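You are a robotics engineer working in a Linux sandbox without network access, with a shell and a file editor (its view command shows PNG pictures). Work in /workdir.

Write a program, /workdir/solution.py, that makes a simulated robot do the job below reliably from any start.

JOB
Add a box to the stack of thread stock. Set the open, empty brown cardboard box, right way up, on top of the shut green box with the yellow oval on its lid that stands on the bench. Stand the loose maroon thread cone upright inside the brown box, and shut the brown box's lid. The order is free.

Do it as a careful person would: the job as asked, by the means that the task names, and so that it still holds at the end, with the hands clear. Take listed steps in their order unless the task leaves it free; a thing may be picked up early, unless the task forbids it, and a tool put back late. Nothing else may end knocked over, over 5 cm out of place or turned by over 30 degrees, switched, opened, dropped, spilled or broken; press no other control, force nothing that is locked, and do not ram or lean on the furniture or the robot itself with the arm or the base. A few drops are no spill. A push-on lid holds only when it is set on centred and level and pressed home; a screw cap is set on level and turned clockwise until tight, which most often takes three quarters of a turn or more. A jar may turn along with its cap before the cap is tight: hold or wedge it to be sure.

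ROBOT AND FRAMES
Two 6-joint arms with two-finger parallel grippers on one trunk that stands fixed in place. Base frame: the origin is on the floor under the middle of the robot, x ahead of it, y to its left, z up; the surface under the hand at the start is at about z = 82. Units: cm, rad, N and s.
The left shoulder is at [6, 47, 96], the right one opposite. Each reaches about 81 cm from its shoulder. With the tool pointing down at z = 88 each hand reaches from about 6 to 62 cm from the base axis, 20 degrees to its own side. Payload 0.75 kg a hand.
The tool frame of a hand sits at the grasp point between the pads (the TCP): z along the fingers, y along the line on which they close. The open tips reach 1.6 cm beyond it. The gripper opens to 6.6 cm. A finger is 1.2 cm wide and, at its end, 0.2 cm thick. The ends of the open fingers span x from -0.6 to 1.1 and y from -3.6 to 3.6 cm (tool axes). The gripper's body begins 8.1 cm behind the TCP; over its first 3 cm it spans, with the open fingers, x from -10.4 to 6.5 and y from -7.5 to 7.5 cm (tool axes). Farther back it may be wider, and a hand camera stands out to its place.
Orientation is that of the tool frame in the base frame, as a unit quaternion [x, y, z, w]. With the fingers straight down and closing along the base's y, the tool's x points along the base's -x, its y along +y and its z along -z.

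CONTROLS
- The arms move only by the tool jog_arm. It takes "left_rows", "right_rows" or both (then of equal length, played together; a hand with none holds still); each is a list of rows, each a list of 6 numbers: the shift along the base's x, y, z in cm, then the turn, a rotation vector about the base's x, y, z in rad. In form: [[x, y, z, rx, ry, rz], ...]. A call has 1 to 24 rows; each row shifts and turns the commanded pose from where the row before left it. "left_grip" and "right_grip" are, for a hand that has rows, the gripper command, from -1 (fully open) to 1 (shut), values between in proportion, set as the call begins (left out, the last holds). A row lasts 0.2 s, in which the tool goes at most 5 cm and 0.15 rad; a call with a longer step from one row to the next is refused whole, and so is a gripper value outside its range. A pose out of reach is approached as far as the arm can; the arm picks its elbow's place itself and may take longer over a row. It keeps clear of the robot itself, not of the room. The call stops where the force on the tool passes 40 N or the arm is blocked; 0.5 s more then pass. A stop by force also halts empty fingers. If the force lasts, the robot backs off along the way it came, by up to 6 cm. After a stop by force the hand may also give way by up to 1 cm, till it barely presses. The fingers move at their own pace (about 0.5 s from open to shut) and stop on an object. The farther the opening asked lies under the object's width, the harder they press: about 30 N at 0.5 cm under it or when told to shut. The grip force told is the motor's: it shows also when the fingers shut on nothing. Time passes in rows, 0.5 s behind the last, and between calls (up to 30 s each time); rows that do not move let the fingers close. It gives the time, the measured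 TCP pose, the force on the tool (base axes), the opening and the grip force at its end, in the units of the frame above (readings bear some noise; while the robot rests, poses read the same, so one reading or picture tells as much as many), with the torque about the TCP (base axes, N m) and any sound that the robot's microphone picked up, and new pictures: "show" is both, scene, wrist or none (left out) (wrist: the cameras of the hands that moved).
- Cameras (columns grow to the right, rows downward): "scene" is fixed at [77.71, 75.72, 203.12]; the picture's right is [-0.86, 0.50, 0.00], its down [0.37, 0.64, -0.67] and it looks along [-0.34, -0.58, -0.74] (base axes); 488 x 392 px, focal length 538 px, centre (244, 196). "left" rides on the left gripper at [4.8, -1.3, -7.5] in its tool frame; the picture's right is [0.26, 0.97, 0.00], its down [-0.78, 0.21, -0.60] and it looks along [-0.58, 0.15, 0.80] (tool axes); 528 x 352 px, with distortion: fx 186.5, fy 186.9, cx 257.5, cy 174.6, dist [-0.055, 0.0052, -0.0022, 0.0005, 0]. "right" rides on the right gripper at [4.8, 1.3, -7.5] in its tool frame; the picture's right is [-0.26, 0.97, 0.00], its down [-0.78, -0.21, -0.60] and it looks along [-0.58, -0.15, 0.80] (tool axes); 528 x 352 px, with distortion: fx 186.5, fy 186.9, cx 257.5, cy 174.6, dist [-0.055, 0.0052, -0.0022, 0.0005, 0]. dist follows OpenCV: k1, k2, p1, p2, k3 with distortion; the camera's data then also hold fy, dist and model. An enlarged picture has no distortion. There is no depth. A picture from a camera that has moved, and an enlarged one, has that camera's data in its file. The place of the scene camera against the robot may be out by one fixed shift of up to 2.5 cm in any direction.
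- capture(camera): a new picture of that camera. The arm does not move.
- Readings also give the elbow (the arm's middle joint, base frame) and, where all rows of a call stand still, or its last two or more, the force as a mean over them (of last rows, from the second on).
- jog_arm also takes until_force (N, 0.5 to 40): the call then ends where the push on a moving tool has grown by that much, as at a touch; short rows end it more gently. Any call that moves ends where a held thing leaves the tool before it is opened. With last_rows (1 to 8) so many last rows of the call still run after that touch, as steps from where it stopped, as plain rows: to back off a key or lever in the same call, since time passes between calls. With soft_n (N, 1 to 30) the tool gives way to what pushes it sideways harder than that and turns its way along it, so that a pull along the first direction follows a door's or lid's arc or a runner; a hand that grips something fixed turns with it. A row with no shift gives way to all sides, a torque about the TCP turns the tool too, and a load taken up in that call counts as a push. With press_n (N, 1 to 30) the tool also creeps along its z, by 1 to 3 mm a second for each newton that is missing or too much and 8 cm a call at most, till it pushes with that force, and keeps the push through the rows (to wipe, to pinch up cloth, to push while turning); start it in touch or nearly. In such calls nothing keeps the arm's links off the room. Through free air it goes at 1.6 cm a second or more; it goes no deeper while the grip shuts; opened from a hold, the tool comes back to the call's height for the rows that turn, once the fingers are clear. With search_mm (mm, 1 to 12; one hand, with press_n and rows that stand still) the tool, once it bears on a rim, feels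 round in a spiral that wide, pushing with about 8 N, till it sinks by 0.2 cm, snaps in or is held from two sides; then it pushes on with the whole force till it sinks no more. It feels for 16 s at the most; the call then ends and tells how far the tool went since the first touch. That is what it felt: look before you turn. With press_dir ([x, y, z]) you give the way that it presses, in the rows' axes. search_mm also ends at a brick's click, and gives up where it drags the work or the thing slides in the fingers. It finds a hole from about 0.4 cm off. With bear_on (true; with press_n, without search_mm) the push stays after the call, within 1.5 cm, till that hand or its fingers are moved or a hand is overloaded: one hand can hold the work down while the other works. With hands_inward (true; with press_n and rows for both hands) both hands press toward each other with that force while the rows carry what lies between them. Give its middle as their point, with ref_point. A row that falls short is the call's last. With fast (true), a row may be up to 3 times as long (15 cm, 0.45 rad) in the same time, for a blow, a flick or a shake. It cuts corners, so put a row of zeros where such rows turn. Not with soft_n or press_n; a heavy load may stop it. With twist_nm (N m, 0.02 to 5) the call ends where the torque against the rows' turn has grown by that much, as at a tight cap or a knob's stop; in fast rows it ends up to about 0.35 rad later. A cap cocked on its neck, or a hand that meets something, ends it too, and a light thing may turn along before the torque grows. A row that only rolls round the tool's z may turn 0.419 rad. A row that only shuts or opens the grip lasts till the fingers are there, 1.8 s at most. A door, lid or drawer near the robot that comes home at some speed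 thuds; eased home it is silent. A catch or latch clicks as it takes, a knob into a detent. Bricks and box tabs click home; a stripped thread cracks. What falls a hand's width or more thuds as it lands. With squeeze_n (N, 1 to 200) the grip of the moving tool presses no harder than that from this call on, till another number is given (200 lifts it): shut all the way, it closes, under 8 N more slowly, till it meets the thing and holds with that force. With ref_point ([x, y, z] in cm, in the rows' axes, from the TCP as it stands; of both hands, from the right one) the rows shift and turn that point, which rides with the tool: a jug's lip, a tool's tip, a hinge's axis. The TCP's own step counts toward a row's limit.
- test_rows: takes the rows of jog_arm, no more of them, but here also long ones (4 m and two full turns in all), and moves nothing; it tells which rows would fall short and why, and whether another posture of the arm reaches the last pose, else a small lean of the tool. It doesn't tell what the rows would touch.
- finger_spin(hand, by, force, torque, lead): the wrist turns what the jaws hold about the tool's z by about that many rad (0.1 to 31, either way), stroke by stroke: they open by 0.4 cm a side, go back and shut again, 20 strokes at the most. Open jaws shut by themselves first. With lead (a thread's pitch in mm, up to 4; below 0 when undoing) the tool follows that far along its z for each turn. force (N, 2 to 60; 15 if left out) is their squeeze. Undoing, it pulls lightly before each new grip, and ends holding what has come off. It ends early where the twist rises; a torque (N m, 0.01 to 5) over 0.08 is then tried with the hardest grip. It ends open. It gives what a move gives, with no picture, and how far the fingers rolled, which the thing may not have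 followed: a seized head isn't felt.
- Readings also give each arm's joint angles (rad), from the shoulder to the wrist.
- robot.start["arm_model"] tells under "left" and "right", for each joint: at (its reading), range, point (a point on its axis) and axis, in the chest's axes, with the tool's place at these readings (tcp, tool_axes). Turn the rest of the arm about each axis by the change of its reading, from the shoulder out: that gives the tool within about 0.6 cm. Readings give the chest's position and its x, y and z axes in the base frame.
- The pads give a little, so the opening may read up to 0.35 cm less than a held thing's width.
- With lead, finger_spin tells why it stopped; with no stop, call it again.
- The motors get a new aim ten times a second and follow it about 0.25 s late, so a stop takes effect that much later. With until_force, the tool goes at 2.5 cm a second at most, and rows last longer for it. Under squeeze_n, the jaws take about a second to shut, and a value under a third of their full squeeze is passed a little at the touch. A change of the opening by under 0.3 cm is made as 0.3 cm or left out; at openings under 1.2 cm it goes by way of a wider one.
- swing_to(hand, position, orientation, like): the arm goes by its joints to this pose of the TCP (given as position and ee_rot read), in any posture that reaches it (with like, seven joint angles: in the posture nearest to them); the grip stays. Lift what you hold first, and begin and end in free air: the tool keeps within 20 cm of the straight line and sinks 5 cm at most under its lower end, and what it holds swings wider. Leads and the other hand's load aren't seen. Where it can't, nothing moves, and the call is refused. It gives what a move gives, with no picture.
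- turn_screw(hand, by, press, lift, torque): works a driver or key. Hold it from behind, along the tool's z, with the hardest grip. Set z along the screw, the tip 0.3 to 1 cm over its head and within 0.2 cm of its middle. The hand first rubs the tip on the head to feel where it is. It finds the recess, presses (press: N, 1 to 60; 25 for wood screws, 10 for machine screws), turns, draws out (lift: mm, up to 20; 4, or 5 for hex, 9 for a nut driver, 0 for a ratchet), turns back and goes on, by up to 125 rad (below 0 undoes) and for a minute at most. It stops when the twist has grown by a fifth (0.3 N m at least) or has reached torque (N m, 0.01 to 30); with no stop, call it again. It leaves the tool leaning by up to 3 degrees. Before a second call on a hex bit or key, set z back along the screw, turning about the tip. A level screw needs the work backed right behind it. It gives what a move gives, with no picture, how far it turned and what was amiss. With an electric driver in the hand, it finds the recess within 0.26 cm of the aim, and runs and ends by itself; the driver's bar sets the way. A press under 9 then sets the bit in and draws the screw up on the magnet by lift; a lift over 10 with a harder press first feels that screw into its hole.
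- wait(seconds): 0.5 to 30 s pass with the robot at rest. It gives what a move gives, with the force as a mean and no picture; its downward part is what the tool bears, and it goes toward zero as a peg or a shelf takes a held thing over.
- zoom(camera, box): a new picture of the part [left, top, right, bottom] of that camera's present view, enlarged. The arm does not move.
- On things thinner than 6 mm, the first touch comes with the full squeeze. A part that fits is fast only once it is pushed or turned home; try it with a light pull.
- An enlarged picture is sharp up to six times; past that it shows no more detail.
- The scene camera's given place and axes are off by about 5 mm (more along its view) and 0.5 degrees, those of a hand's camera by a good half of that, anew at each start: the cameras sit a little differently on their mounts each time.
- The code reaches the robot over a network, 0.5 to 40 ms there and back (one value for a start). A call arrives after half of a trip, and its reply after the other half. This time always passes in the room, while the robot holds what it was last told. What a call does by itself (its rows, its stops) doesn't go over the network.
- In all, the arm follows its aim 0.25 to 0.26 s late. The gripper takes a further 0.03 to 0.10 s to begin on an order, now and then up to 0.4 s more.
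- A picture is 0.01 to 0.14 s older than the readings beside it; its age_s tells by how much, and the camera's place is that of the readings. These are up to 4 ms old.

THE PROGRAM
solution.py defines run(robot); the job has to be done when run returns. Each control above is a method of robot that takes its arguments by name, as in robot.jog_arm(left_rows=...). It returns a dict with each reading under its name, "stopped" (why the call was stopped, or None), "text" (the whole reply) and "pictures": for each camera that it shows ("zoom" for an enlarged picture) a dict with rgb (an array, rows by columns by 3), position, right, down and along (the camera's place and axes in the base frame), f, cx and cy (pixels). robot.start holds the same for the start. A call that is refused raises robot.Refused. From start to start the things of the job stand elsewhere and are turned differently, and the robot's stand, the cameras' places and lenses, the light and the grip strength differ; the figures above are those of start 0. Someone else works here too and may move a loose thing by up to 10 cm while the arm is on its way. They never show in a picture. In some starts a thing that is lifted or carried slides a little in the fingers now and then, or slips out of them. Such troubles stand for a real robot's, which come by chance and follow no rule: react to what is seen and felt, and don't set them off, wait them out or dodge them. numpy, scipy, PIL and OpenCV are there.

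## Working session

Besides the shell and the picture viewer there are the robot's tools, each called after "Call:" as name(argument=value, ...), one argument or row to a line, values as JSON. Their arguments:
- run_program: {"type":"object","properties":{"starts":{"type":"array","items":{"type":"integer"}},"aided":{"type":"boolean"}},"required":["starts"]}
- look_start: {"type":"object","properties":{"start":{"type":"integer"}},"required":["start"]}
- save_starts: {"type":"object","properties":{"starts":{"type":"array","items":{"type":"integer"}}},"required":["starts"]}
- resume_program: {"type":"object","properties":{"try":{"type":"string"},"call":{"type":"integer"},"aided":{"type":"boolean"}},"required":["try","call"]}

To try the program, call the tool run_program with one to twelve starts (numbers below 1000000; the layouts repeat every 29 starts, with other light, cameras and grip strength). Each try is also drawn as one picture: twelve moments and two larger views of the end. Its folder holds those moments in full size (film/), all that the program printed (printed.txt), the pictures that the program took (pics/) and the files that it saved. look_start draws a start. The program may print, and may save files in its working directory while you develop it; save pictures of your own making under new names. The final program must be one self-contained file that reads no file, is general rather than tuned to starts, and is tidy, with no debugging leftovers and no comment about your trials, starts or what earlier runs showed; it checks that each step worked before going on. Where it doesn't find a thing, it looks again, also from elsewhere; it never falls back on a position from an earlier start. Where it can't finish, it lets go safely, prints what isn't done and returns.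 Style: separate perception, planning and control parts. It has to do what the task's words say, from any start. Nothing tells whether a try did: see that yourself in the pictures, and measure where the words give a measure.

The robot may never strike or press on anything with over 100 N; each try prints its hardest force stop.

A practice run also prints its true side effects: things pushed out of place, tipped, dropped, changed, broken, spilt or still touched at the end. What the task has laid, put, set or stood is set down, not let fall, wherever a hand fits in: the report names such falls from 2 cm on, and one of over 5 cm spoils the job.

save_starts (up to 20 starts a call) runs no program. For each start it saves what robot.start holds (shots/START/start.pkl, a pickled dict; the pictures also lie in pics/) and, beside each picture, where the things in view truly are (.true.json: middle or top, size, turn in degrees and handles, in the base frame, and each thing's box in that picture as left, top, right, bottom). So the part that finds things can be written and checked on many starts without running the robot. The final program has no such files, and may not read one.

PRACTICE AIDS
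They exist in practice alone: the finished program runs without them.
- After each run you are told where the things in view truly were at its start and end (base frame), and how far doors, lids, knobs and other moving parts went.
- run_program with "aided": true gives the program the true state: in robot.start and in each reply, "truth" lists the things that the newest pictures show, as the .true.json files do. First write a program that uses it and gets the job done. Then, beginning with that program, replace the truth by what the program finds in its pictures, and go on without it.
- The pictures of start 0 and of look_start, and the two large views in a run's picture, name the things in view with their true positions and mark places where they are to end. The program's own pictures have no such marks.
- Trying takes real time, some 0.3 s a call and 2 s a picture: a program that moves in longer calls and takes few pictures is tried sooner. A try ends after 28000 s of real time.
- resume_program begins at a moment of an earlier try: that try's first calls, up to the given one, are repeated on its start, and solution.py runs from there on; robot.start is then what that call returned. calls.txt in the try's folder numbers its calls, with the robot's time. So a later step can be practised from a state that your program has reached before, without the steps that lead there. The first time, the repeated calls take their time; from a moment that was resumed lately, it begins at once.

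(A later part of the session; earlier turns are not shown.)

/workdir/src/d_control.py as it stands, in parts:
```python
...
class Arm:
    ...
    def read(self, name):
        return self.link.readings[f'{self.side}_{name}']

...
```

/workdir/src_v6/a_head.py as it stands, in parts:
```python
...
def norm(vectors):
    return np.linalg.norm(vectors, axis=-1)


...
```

```bash
cd /workdir; cat dev/marg.py; cat src/b_perception.py | sed -n 1,410p
```

```text
import sys,glob,re,numpy as np
for d in sorted(sum((glob.glob(f'/workdir/runs/{r}_start*') for r in sys.argv[1:]),[])):
    T=open(d+'/trace.txt').read().splitlines(); o=[]; ph=''
    for k,l in enumerate(T):
        m=re.match(r' *(\d+) ([a-zA-Z_]+) .*maxtilt (\d+)',l)
        if m:
            if int(m[3])>6: o.append(f'tilt{m[3]}@{ph}')
            ph=m[2]
        m=re.search(r'fit(\d+) ([BG]) (\w+) ([\d.]+)/(\d+)',l)
        if m and 'sweep' not in l and (float(m[4])<.42 or 'REJ' in l): o.append(f'f{m[1]}{m[2]}{m[3][0]}{m[4]}/{m[5]}{"R" if "REJ" in l else ""}@{ph}')
        m=re.search(r'-> (\w+) err \[([^\]]*)\] y(-?\d+)',l)
        if m:
            e=np.array(m[2].split(),float)
            if np.linalg.norm(e)>2 or abs(int(m[3]))>4: o.append(f'E{re.search(r"fit(.\d)",T[k-1])[1]}{e.tolist()}y{m[3]}@{ph}')
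        m=re.search(r'grip left -0.36.*?C/B\[([^\]]*)\] t(\d+)',l)
        if m:
            z=float(m[1].split()[2])
            if z>.45 or int(m[2])>6: o.append(f'rel z{z} t{m[2]}')
        m=re.search(r'grip right -0.27.*?B/G\[([^\]]*)\] y(-?\d+) t(\d+)',l)
        if m and ph=='put_box' and int(m[3])>4: o.append(f'boxrel t{m[3]}')
        m=re.search(r'check_cone tip \[([^\]]*)\] W([\d.]+)',l)
        if m and float(m[2])<3.66 and not any(x.startswith('W') for x in o): o.append('W'+m[2])
    F=0
    for l in open(d+'/jogs.txt'):
        f=np.linalg.norm(np.array(re.findall(r'\[([^\]]*)\]',l)[1].split(),float))
        if f>F: F,n=f,l.split()[0]
    if F>33: o.append('F%.0f@%s'%(F,n))
    print(d.split('/')[-1],' '.join(o))

# ======================================================================================
# Perception
# ======================================================================================

Fit = namedtuple('Fit', 'pose score seen surprise swing', defaults=[0.0, np.eye(3)])


def sample(image, uv):
    """Bilinear samples of an image at pixel places of any shape."""
    flat = uv.reshape(-1, 2).astype(np.float32)
    count = len(flat)
    flat = np.resize(flat, (-(-count // 1024), 1024, 2))
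    values = cv2.remap(image, flat, None, cv2.INTER_LINEAR, borderMode=cv2.BORDER_CONSTANT)
    return values.reshape((-1,) + image.shape[2:])[:count].reshape(uv.shape[:-1] + image.shape[2:])


def circle(count):
    angles = np.linspace(0, 2 * np.pi, count + 1)
    return np.stack([np.cos(angles), np.sin(angles), 0 * angles], 1)


def rectangle(half_x, half_y):
    return np.array([[1, 1, 0], [-1, 1, 0], [-1, -1, 0], [1, -1, 0], [1, 1, 0]]) * [half_x, half_y, 0]


class View:
    """A picture, its camera, and the part of it that the robot does not hide."""

    def __init__(self, picture, correction=Pose([0, 0, 0])):
        self.rgb = np.asarray(picture['rgb'])
        self.origin = correction(picture['position'])
        self.axes = unit(np.array([picture[key] for key in ('right', 'down', 'along')], float))
        self.axes = self.axes @ correction.R.T
        self.focal = np.array([picture['f'], picture.get('fy', picture['f'])], float)
        self.centre = np.array([picture['cx'], picture['cy']], float) - 0.5
        self.dist = picture.get('dist')
        self.size = np.array(self.rgb.shape[1::-1])
        self.free = np.zeros(self.rgb.shape[:2], np.float32)
        self.free[2:-2, 2:-2] = 1
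        log = np.log(cv2.GaussianBlur(self.rgb.astype(np.float32), (0, 0), 0.7) + 12)
        self.light = log.mean(2)
        self.red = log[..., 0] - log[..., 1]
        self.yellow = log[..., 1] - log[..., 2]
        self.fields = {}

    def project(self, points):
        local = (points - self.origin) @ self.axes.T
        depth = np.maximum(local[..., 2], 0.35 * norm(local) + 1e-6)
        x, y = local[..., 0] / depth, local[..., 1] / depth
        if self.dist is not None:
            k1, k2, p1, p2, k3 = self.dist
            r2 = x * x + y * y
            gain = 1 + r2 * (k1 + r2 * (k2 + r2 * k3))
            x, y = (x * gain + 2 * p1 * x * y + p2 * (r2 + 2 * x * x),
                    y * gain + p1 * (r2 + 2 * y * y) + 2 * p2 * x * y)
        return np.stack([x, y], -1) * self.focal + self.centre

    def scale(self, point):
        """Pixels per cm at a point."""
        return self.focal[0] / np.maximum(norm(point - self.origin), 3.0)

    def typical(self, image):
        return np.median(image[self.free > 0]) if self.free.any() else np.median(image)

    def hide(self, points, margin=4):
        """Leave out the part of the picture that the hull of these points covers."""
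        hull = cv2.convexHull(np.round(self.project(points)).astype(np.int32))
        cv2.fillConvexPoly(self.free, hull, 0)
        cv2.polylines(self.free, [hull], True, 0, 2 * margin + 1)

    def hide_box(self, pose, size, behind):
        """Leave out a box that stands between the camera and a place behind it."""
        if norm(pose.p - self.origin) < norm(behind - self.origin):
            self.hide(pose(np.array(list(itertools.product((-1, 1), (-1, 1), (0.05, 1)))) * size), 0)

    def hide_balls(self, centres, radii):
        for centre, uv, radius in zip(centres, self.project(centres), radii):
            cv2.circle(self.free, (int(uv[0]), int(uv[1])), int(radius * self.scale(centre)), 0, -1)

    def edges(self, blur):
        """Edge direction (as a doubled angle) times a saturating strength, for each pixel."""
        blur = round(2 * max(blur, 0.5)) / 2
        if blur not in self.fields:
            if 'sharp' not in self.fields:
                image = np.dstack([self.light, 3 * self.red, 2 * self.yellow])
                gx, gy = (cv2.Scharr(cv2.GaussianBlur(image, (0, 0), 0.6), -1, dx, 1 - dx) / 32
                          for dx in (1, 0))
                tensor = cv2.GaussianBlur(np.dstack([(gx * gx - gy * gy).sum(2), 2 * (gx * gy).sum(2),
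                                                     (gx * gx + gy * gy).sum(2)]), (0, 0), 0.8)
                floor = 5 * self.typical(tensor[..., 2]) + 1e-5
                self.fields['sharp'] = tensor[..., :2] / (tensor[..., 2:] + floor)
            field = self.fields['sharp'] * self.free[..., None]
            self.fields[blur] = cv2.GaussianBlur(field, (0, 0), blur) if blur > 0.5 else field
        return self.fields[blur]


class Shape:
    """Edges of a thing as short strokes, and the flat panels that can hide them."""

    slack = 0.25    # how far real edges stray from the model's
    doubt = 20      # strokes counted as missed, so that a few lucky ones do not make a fit

    def __init__(self, brown=False):
        self.brown = brown
        self.points, self.tangents, self.panels = np.zeros((0, 3)), np.zeros((0, 3)), []

    def add_curve(self, points):
        self.points = np.vstack([self.points, (points[1:] + points[:-1]) / 2])
        self.tangents = np.vstack([self.tangents, unit(np.diff(points, axis=0))])

    def add_lines(self, corners):
        for a, b in zip(corners[:-1], corners[1:]):
            self.add_curve(np.linspace(a, b, int(np.ceil(norm(np.subtract(b, a)))) + 1))

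    def add_panel(self, corner, side_a, side_b):
        sides = np.array([side_a, side_b, unit(np.cross(side_a, side_b))], float)
        self.panels.append((np.array(corner, float), np.linalg.inv(sides)))

    def add_walls(self, half_x, half_y, height):
        ring = rectangle(half_x, half_y)
        for a, b in zip(ring[:-1], ring[1:]):
            self.add_panel(a, b - a, height * UP)

    def add_corners(self, half_x, half_y, bottom, top):
        """The edges of a box, but for those round its top."""
        ring = rectangle(half_x, half_y)
        self.add_lines(ring + bottom * UP)
        for corner in ring[:-1]:
            self.add_lines([corner + bottom * UP, corner + top * UP])

    def visible(self, points, eye):
        """Which of these points are seen from the eye; both are in the thing's frame."""
        clear = np.ones(len(points), bool)
        for corner, to_panel in self.panels:
            a, b = (points - corner) @ to_panel, (eye - corner) @ to_panel
            crossing = (a[:, 2] * b[2] < 0) & (np.abs(a[:, 2]) > 0.05)
            hit = a + (b - a) * (a[:, 2] / (a[:, 2] - b[2] + 1e-12))[:, None]
            clear &= ~(crossing & (np.abs(hit[:, :2] - 0.5) < 0.5).all(1))
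        return clear

    def screens(self, spot, eye):
        """The corners of each panel that has the spot on one side and the eye on the other."""
        return [corner + (rectangle(0.5, 0.5) + [0.5, 0.5, 0]) @ np.linalg.inv(to_panel)
                for corner, to_panel in self.panels if np.prod(([spot, eye] - corner) @ to_panel[:, 2]) < 0]

    def strokes(self, eye):
        keep = self.visible(self.points, eye)
        return self.points[keep], self.tangents[keep]


def brown_shape(lid):
    """The brown box with its lid at an angle."""
    shape = Shape(brown=True)
    x, y, z = BROWN
    shape.add_walls(x - WALL / 2, y - WALL / 2, z)
    shape.add_corners(x + 0.05, y + 0.05, 0, z)
    shape.add_corners(x - WALL, y - WALL, WALL, z)
    frame, half = lid_frame(lid), y + 0.15
    corners = frame([[0, -half, 0.15], [LID_LENGTH, -half, 0.15], [LID_LENGTH, half, 0.15], [0, half, 0.15]])
    shape.add_panel(corners[0], corners[1] - corners[0], corners[3] - corners[0])
    if lid < LID_AJAR:
        shape.add_lines(corners[[0, 1, 2, 3, 0]])
        return shape
    shape.add_lines(rectangle(x - 0.1, y - 0.05) + (z + 0.1) * UP)
    clear_of_rim = 0.6 / (LID_LENGTH * np.sin(np.radians(min(lid, 90))))
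    ends = corners[[0, 3]] + clear_of_rim * (corners[[1, 2]] - corners[[0, 3]])
    shape.add_lines([ends[0], corners[1], corners[2], ends[1]])
    flap = frame(FLAP * [[1, -1, 0], [1, -1, 1], [1, 1, 1], [1, 1, 0]])
    shape.add_panel(flap[0], flap[1] - flap[0], flap[3] - flap[0])
    if lid > 14:
        shape.add_lines(flap)
    return shape


def green_shape():
    """The shut green box, with the yellow ovals on its lid and long sides."""
    shape = Shape()
    x, y, z = GREEN
    shape.add_walls(x, y, z)
    shape.add_corners(x, y, 0, z)
    shape.add_lines(rectangle(x, y) + z * UP)
    shape.add_panel([-x, -y, z], [2 * x, 0, 0], [0, 2 * y, 0])
    shape.add_curve(circle(48) * [4.05, 8.55, 0] + z * UP)
    for side in (-x, x):
        shape.add_curve(circle(48)[:, ::-1] * [0, 8.4, 3.7] + [side, 0, 5.8])
    return shape


class ConeShape:
    """The cone's outline and rims, which depend on where it is seen from."""

    slack = 0.08
    doubt = 10
    brown = False

    def strokes(self, eye):
        shape = Shape()
        ring = circle(20) @ about('z', heading(eye)).T
        far = np.hypot(eye[0], eye[1])
        (z0, r0), (z1, r1), (z2, r2), (z3, r3), (z4, r4) = CONE_PROFILE
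        slope = (r1 - r2) / (z2 - z1)
        limb = np.degrees(np.arccos(np.clip((r1 - slope * (eye[2] - z1)) / max(far, 1e-6), -1, 1)))
        for angle in (limb, -limb):
            out = about('z', heading(eye) + angle)[:, 0]
            shape.add_curve(np.linspace(r1 * out + z1 * UP, r2 * out + z2 * UP, 13))
        near = int(np.clip(limb / 18, 2, 8))
        near_arc = np.vstack([ring[-near - 1:-1], ring[:near + 1]])
        far_arc = ring[near + 1:-near - 1]
        shape.add_curve(near_arc * r0 + z0 * UP)
        shape.add_curve(near_arc * r1 + z1 * UP)
        shape.add_curve(far_arc * r2 + z2 * UP)
        shape.add_curve(near_arc[::2] * r3 + z3 * UP)
        shape.add_curve(ring * (r4 - 0.1) + z4 * UP)
        return shape.points, shape.tangents


def cone_hull():
    return np.vstack([circle(12) * radius + z * UP for z, radius in CONE_PROFILE])


def hide_fingers(view, tool, opening):
    for side in (-1, 1):
        cuts = np.array([[[x, side * (opening / 2 + y), z] for x in (x0, x1) for y in (0, y1)]
                         for z, x0, x1, y1 in FINGER])
        for pair in zip(cuts[:-1], cuts[1:]):
            view.hide(tool(np.vstack(pair)), 7)


def stroke_pixels(view, points, tangents):
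    """Where strokes lie in the picture, and their normals there."""
    uv = view.project(points)
    along = unit(view.project(points + 0.1 * tangents) - uv)
    return uv, along[..., ::-1] * [-1, 1]


def edge_response(field, uv, normals):
    value = sample(field, uv)
    nx, ny = normals[..., 0], normals[..., 1]
    return value[..., 0] * (nx * nx - ny * ny) + value[..., 1] * 2 * nx * ny


def mount_error(view, tool, opening):
    """By how much a hand's camera sees things shifted, in the tool frame, as the fingertips tell."""
    shape = Shape()
    for side, (a, b) in itertools.product((-1, 1), FINGERTIP):
        shape.add_curve((np.linspace(a, b, 7) + [0, opening / 2, 0]) * [1, side, 1])
    shifts = np.array(list(itertools.product(np.arange(-1, 1.01, 0.07), repeat=3)))
    uv, normals = stroke_pixels(view, tool(shape.points + shifts[:, None]), shape.tangents @ tool.R.T)
    scores = edge_response(view.edges(0), uv, normals).mean(1) - 0.03 * norm(shifts) ** 2
    if scores.max() < 0.55:
        return np.zeros(3)
    return np.average(shifts, 0, np.exp((scores - scores.max()) / 0.01))


def grid(centre, radius, step):
    ticks = np.arange(-radius, radius + step / 2, step)
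    return centre + np.stack(np.meshgrid(ticks, ticks, [0.0], indexing='ij'), -1)[:, :, 0]


def best_peaks(scores, count, width=3):
    peaks = np.argwhere(scores == maximum_filter(scores, width, mode='nearest'))
    return peaks[np.argsort(-scores[tuple(peaks.T)])[:count]]


def grid_search(view, shape, guess, radius, turns, count):
    """The most promising poses that the guess can be slid and turned to on its level."""
    step = max(radius / 20, 2.5 * shape.slack, 0.4)
    centre = guess.p
    places = grid(centre, radius, step)[:, :, None]
    rotations = [about('z', turn) @ guess.R for turn in turns]
    field = view.edges(0.6 * step * view.scale(centre))
    scores = []
    for R in rotations:
        points, tangents = shape.strokes((view.origin - centre) @ R)
        uv, normals = stroke_pixels(view, places + points[::2] @ R.T, tangents[::2] @ R.T)
        scores.append(edge_response(field, uv, normals).sum(-1) / np.sqrt(uv.shape[-2]))
    return [Pose(places[i, j, 0], rotations[k]) for k, i, j in best_peaks(np.array(scores), count)]


class Belief:
    """Where a thing is expected, and by how much it may seem off: in place, height and bearing,
    and by a swing about a pivot, as when the hand that bears the camera or the thing is skewed."""

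    def __init__(self, pose, place, bearing, height=0.05, swing=0.5, pivot=None):
        self.pose, self.place, self.bearing = pose, place, bearing
        lever = np.zeros(3) if pivot is None else pose.p - pivot
        self.swings = np.hstack([np.cross(np.eye(3), lever), np.eye(3)])
        self.swing = np.radians(swing)
        own = np.r_[place, place, height, np.radians([0.2, 0.2, bearing])]
        self.arguments = height, swing, pivot
        self.stiffness = np.linalg.inv(np.diag(own ** 2) + self.swing ** 2 * self.swings.T @ self.swings)

    def moved(self, pose, place=None, bearing=None):
        return Belief(pose, place or self.place, bearing or self.bearing, *self.arguments)

    def offset(self, pose):
        return np.r_[pose.p - self.pose.p, to_rotvec(pose.R @ self.pose.R.T)]

    def surprise(self, pose):
        return float(self.offset(pose) @ self.stiffness @ self.offset(pose))

    def swing_shown(self, pose):
        """The likeliest swing, given that the thing appears in this pose."""
        return from_rotvec(self.swing ** 2 * self.swings @ self.stiffness @ self.offset(pose))


def merit(fit):
    return fit.score - 0.004 * fit.surprise


def refine(view, shape, pose, belief):
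    """Pull a pose onto the picture's edges, as far as the belief lets it go."""
    field = view.edges(0)
    for reach in np.geomspace(5 * shape.slack, 0.8 * shape.slack, 14):
        points, tangents = shape.strokes(pose.inverse()(view.origin))
        points = pose(points)
        uv, normals = stroke_pixels(view, points, tangents @ pose.R.T)
        scale = view.scale(points)
        width = np.maximum(reach * scale, 1.2)
        steps = np.linspace(-2.5, 2.5, 41)
        offsets = steps * width[:, None]
        profile = edge_response(field, uv[:, None] + offsets[..., None] * normals[:, None], normals[:, None])
        weight = np.maximum(profile, 0) ** 3 * np.exp(-0.5 * steps ** 2)
        pull = (weight * offsets).sum(1) / (weight.sum(1) + 1e-9)
        trust = weight.max(1) / (weight.max(1) + 0.1) / ((1 + 2 * shape.slack * scale) ** 2 + 0.1 * width ** 2)
        moves = [np.broadcast_to(axis, points.shape) for axis in np.eye(3)]
        moves += [np.cross(axis, points - pose.p) for axis in np.eye(3)]
        slope = np.stack([((view.project(points + 0.01 * move) - uv) * normals).sum(1) / 0.01
                          for move in moves], 1)
        step = np.linalg.solve(slope.T * trust @ slope + belief.stiffness,
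                               slope.T @ (trust * pull) - belief.stiffness @ belief.offset(pose))
        pose = Pose(pose.p + step[:3], from_rotvec(step[3:]) @ pose.R)
    return judge(view, shape, pose)._replace(surprise=belief.surprise(pose), swing=belief.swing_shown(pose))


def judge(view, shape, pose):
    """How well the edges in view bear a pose out, and how many cm of edge are in view."""
    points, tangents = shape.strokes(pose.inverse()(view.origin))
    points = pose(points)
    uv, normals = stroke_pixels(view, points, tangents @ pose.R.T)
    free = sample(view.free, uv) > 0.9
    offsets = np.linspace(-1, 1, 7) * np.maximum(shape.slack * view.scale(points), 1.0)[:, None]
    profile = edge_response(view.edges(0), uv[:, None] + offsets[..., None] * normals[:, None],
                            normals[:, None])
    return Fit(pose, float(profile.max(1)[free].sum() / (free.sum() + shape.doubt)), int(free.sum()))


def maroon_contrast(view, places, R):
    """How much more maroon than its surroundings a cone's body would be, at each place."""
    maroon = np.minimum(view.red - view.yellow, 2 * view.red + 0.1)
    maroon = np.maximum(maroon - view.typical(maroon), 0)
    layers = np.dstack([maroon * view.free, view.free])
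    axis = places[..., None, :] + np.linspace(1.5, 6, 7)[:, None] * R[:, 2]
    across = unit(np.cross(R[:, 2], view.origin - axis))
    front = np.cross(across, R[:, 2])

    def mean(offsets, forward):
        total = sum(sample(layers, view.project(axis + offset * across + forward * front)).mean(-2)
                    for offset in offsets) / len(offsets)
        return total[..., 0] / np.maximum(total[..., 1], 0.5)

    return mean((-1.2, -0.6, 0.0, 0.6, 1.2), 1.3) - mean((-3.8, -3.0, 3.0, 3.8), 0.0)


def looks_green(view, pose):
    """Whether most of a brown box's outline would be filled with green."""
    ticks = np.linspace(-0.8, 0.8, 5)
    uv = view.project(pose(np.array(list(itertools.product(ticks, ticks, (0.2, 0.5, 0.8)))) * BROWN))
    red = sample(view.red, uv)[sample(view.free, uv) > 0.9]
    return len(red) > 20 and np.percentile(red, 35) < view.typical(view.red) - 0.13


def locate(view, shape, belief, radius=0.0, turn=0, count=6):
    """The best fit of a shape. With a radius the thing may lie anywhere within it and within
    that turn; without, it keeps to the belief."""
    seeds = [belief.pose] + grid_search(view, shape, belief.pose, radius or 1.5 + 2 * belief.place,
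                                        np.arange(-(turn or 6), (turn or 6) + 1, 6), count)
    fits = [refine(view, shape, seed, belief.moved(seed, 4, 10) if radius else belief) for seed in seeds]
    return max((fit._replace(score=0.0) if shape.brown and looks_green(view, fit.pose) else fit
                for fit in fits), key=merit)


def lid_angle(view, pose, expected):
    """The brown box's lid angle: the expected one, unless clearly more edges bear out another.
    A shut box has no edge that an open one lacks, so it is only taken for shut if it should be."""
    def support(angle):
        fit = judge(view, brown_shape(angle), pose)
        return fit.score * (fit.seen + Shape.doubt) - 0.4 * fit.seen - min(abs(angle - expected), 10)
    return float(max([expected, *np.arange(LID_AJAR, 181, 2)], key=support))


def locate_cone(view, belief, radius, turns=(0,)):
    """The best fit of the cone, by outline and colour, near a standing or lying guess."""
    places = grid(belief.pose.p, radius, 0.6)
    rotations = [about('z', turn) @ belief.pose.R for turn in turns]
    contrast = np.array([maroon_contrast(view, places, R) for R in rotations])
    best = Fit(belief.pose, 0.0, 0)
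    for k, i, j in best_peaks(contrast, 2 + len(turns) // 4, (3, 7, 7)):
        if contrast[k, i, j] < 0.08:
            break
        seed = belief.moved(Pose(places[i, j], rotations[k]))
        fit = locate(view, ConeShape(), seed, 2.4, 12 if len(turns) > 1 else 0, 4)
        colour = min(maroon_contrast(view, fit.pose.p, fit.pose.R) / 0.2, 1.0)
        if fit.score * colour > best.score:
            best = fit._replace(score=float(fit.score * colour))
    return best
```

```bash
cd /workdir; cat src/bb_eyes.py; cat dev/build.py
```

```text
class Eyes:
    """Takes pictures and finds the things of the job in them."""

    KEPT, FOUND, SURE = 0.32, 0.44, 0.6     # scores for a thing in its place, elsewhere, beyond doubt
    GLIMPSED = 0.27                         # for the cone, which its colour tells from all else

    def __init__(self, robot, arms):
        self.robot, self.arms = robot, arms
        self.wide = View(robot.start['pictures']['scene'])
        self.scene_error = np.zeros(3)
        self.mount_errors = {arm.side: mount_error(View(robot.start['pictures'][arm.side]), arm.tool, arm.opening)
                             for arm in arms}

    def correct_scene(self, error):
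        """Take note that things appear shifted by this much more in the scene camera."""
        self.scene_error = self.scene_error + error
        self.wide.origin = self.wide.origin - error

    def scene(self, centre, radius):
        size = self.wide.size
        half = np.minimum(radius * self.wide.scale(centre) * size / size[1], size / 2)
        middle = np.clip(self.wide.project(centre), half, size - half)
        box = np.clip(np.r_[middle - half, middle + half], 0, np.r_[size, size])
        picture = self.robot.zoom(camera='scene', box=box.tolist())['pictures']['zoom']
        view = View(picture, Pose(-self.scene_error))
        for arm in self.arms:
            centres, radii = arm.reach.balls(arm.tool, hand_balls(arm.side, arm.opening))
            view.hide_balls(centres, radii + 0.8)
        return view

    def wrist(self, arm, cone_hold=None):
        picture = self.robot.capture(camera=arm.side)['pictures'][arm.side]
        correction = Pose([0, 0, 0]).turned(arm.skew, arm.tool.p)
        view = View(picture, correction.shifted(-arm.tool.R @ self.mount_errors[arm.side]))
        hide_fingers(view, arm.tool, arm.opening)
        if cone_hold is not None:
            view.hide((arm.tool @ cone_hold)(cone_hull()), 8)
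        return view

    @staticmethod
    def expect(arm, pose, place):
        """A belief about a thing at rest, for a hand's camera or else for the scene camera."""
        if arm is None:
            return Belief(pose, place, 0.4 + 0.7 * place)
        return Belief(pose, place, 0.4 + 0.7 * place, 0.15 + place / 4, arm.skew_doubt, arm.tool.p)

    @staticmethod
    def unskew(arm, fit):
        """Correct a hand's skew by its camera's fit of a level thing; gives the thing's pose."""
        arm.correct_skew(fit.swing.T)
        return fit.pose.turned(fit.swing.T, arm.tool.p).levelled()

    @staticmethod
    def sweep(view, shape, belief, radius, turn):
        """The best fit within a radius and a turn, made sure against better ones next to it."""
        fit = locate(view, shape, belief, radius, turn, 8 + int(radius + turn / 20))
        if norm(fit.pose.p - belief.pose.p) > radius / 2:
            again = locate(view, shape, belief.moved(fit.pose.levelled(belief.pose.p[2])), 6, 12)
            fit = max(fit, again, key=merit)
        return fit

    def track(self, view, shape, belief, radius=0, turn=0):
        """The fit of a box where it is expected or, if clearly better, farther off; else None."""
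        near = locate(view, shape, belief)
        if radius and merit(near) < self.SURE:
            far = self.sweep(view, shape, belief, radius, turn)
            if merit(far) > merit(near) + 0.1 and far.score > self.FOUND:
                return far
        return near if near.score > self.KEPT else None

    def search_scene(self, shape, spots, levels, turn):
        """Search round some spots for a box, and confirm the best fit in a close picture."""
        def evidence(fit):
            return fit.score * min(fit.seen / 140, 1)

        fits = []
        for x, y in spots:
            view = self.scene(np.array([x, y, BENCH_Z + 8]), 38)
            fits += [self.sweep(view, shape, Belief(standing(x, y, z, 270), 1, 1), 24, turn) for z in levels]
            if max(map(evidence, fits)) > self.SURE - 0.05:
                break
        guess = max(fits, key=evidence).pose
        fit = self.sweep(self.scene(guess([0, 0, 8]), 22), shape, Belief(guess.levelled(), 1, 1), 7, 18)
        return fit.pose if evidence(fit) > self.FOUND else None

    def loose_cone(self, arm, view, place, radius, known=None, least=GLIMPSED):
        """The cone, standing or lying, round a place and on its level; None if it is not seen.
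        From close by the two can look alike, so a pose in which it is known to have been is
        preferred, the more so as a lying cone does not get up."""
        was_lying = known is not None and known.tilt > 45

        def credit(fit):
            same = (known is not None and norm(middle(fit.pose) - middle(known)) < 3
                    and fit.pose.R[:, 2] @ known.R[:, 2] > 0.9)
            return fit.score + (0.2 if was_lying else 0.1) * same - 0.04 * (fit.pose.tilt > 45)

        fits = [locate_cone(view, self.expect(arm, Pose(place), 2), radius)]
        if fits[0].score < self.SURE:
            fits.append(locate_cone(view, self.expect(arm, lying(*place), 2), radius + 4, range(0, 360, 15)))
            if was_lying:
                fits.append(locate(view, ConeShape(), self.expect(arm, lying(*place, heading(known.R[:, 2])), 1)))
        fits = [fit for fit in fits if fit.score > least]
        return max(fits, key=credit).pose if fits else None

    def cone_in_box(self, arm, box, lid, place):
        view = self.wrist(arm)
        for corners in brown_shape(lid).screens(*box.inverse()([place, view.origin])):
            view.hide(box(corners), 2)
        return self.loose_cone(arm, view, place, 6, least=self.FOUND - 0.04)
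import sys,glob
s='\n\n\n'.join(open(f).read().strip('\n') for f in sorted(glob.glob('/workdir/src/*.py')))+'\n'
for f in sys.argv[1:]: s+='\n'+open(f).read()
open('/workdir/solution.py','w').write(s)
compile(s,'solution','exec'); print(len(s.splitlines()),'lines')
```

```bash
cd /workdir; cat > dev/knock.py <<'E'
import sys,glob,re,numpy as np
for d in sorted(sum((glob.glob(f'/workdir/runs/{r}_start*') for r in sys.argv[1:]),[])):
    try: T=open(d+'/trace.txt').read().splitlines()
    except: continue
    P=[]
    for l in T:
        m=re.match(r' *(\d+) ([a-zA-Z_]+) B/G\[([^\]]*)\] y(-?\d+) t(\d+)(?: C/B\[([^\]]*)\] t(\d+))?(?: L(-?\d+))?',l)
        if m: P.append((m[2],np.array(m[3].split(),float),int(m[4]),np.array((m[6] or '0 0 0').split(),float),int(m[8] or 0),int(m[7] or 0)))
    o=[]
    for a,b in zip(P,P[1:]):
        if a[0] in('put_cone','look_inside','shut_lid'):
            dd=np.linalg.norm(a[1]-b[1]); dy=abs(a[2]-b[2])
            if dd>.7 or dy>3: o.append('%s moved %s y%d'%(a[0],np.round(b[1]-a[1],1)[:2],b[2]-a[2]))
            if a[0]!='shut_lid' and abs(a[4]-b[4])>3: o.append('%s lid %+d'%(a[0],b[4]-a[4]))
        if a[0] in('look_inside','shut_lid','square_up') and np.linalg.norm(a[3]-b[3])>.5: o.append('%s cone moved %.1f'%(a[0],np.linalg.norm(a[3]-b[3])))
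    if o: print(d.split('/')[-1],'; '.join(o))
E
python dev/knock.py 026 027 028 029 030 034; ls runs | sed 's/_.*//' | uniq -c | tail -12
```

```text
026_start3 shut_lid moved [-0.7  0.1] y0
027_start53 look_inside lid +110
027_start55 put_cone lid +5
028_start55 put_cone lid +5
028_start63 shut_lid moved [-0.8 -0.1] y-1
028_start66 shut_lid moved [-2.9  0. ] y-3
029_start68 look_inside lid +30
030_start71 look_inside lid +5
030_start77 shut_lid moved [-0.9  0.1] y0
030_start78 shut_lid moved [-0.7 -0.1] y0
030_start82 look_inside lid +108
034_start97 shut_lid moved [-0.7 -0.2] y-2
     12 023
     12 024
      4 025
      4 026
      4 027
      6 028
      6 029
     12 030
     12 031
      2 032
      1 033
     12 034
```

```bash
cd /workdir; python dev/build.py; awk 'length>120' solution.py | wc -l; python -m pyflakes solution.py 2>&1 | head; grep -n -i -E "truth|open\(|pickle|debug|trial" solution.py; cp solution.py dev/fallback3.py
```

```text
1926 lines
0
python3.13: No module named pyflakes
```

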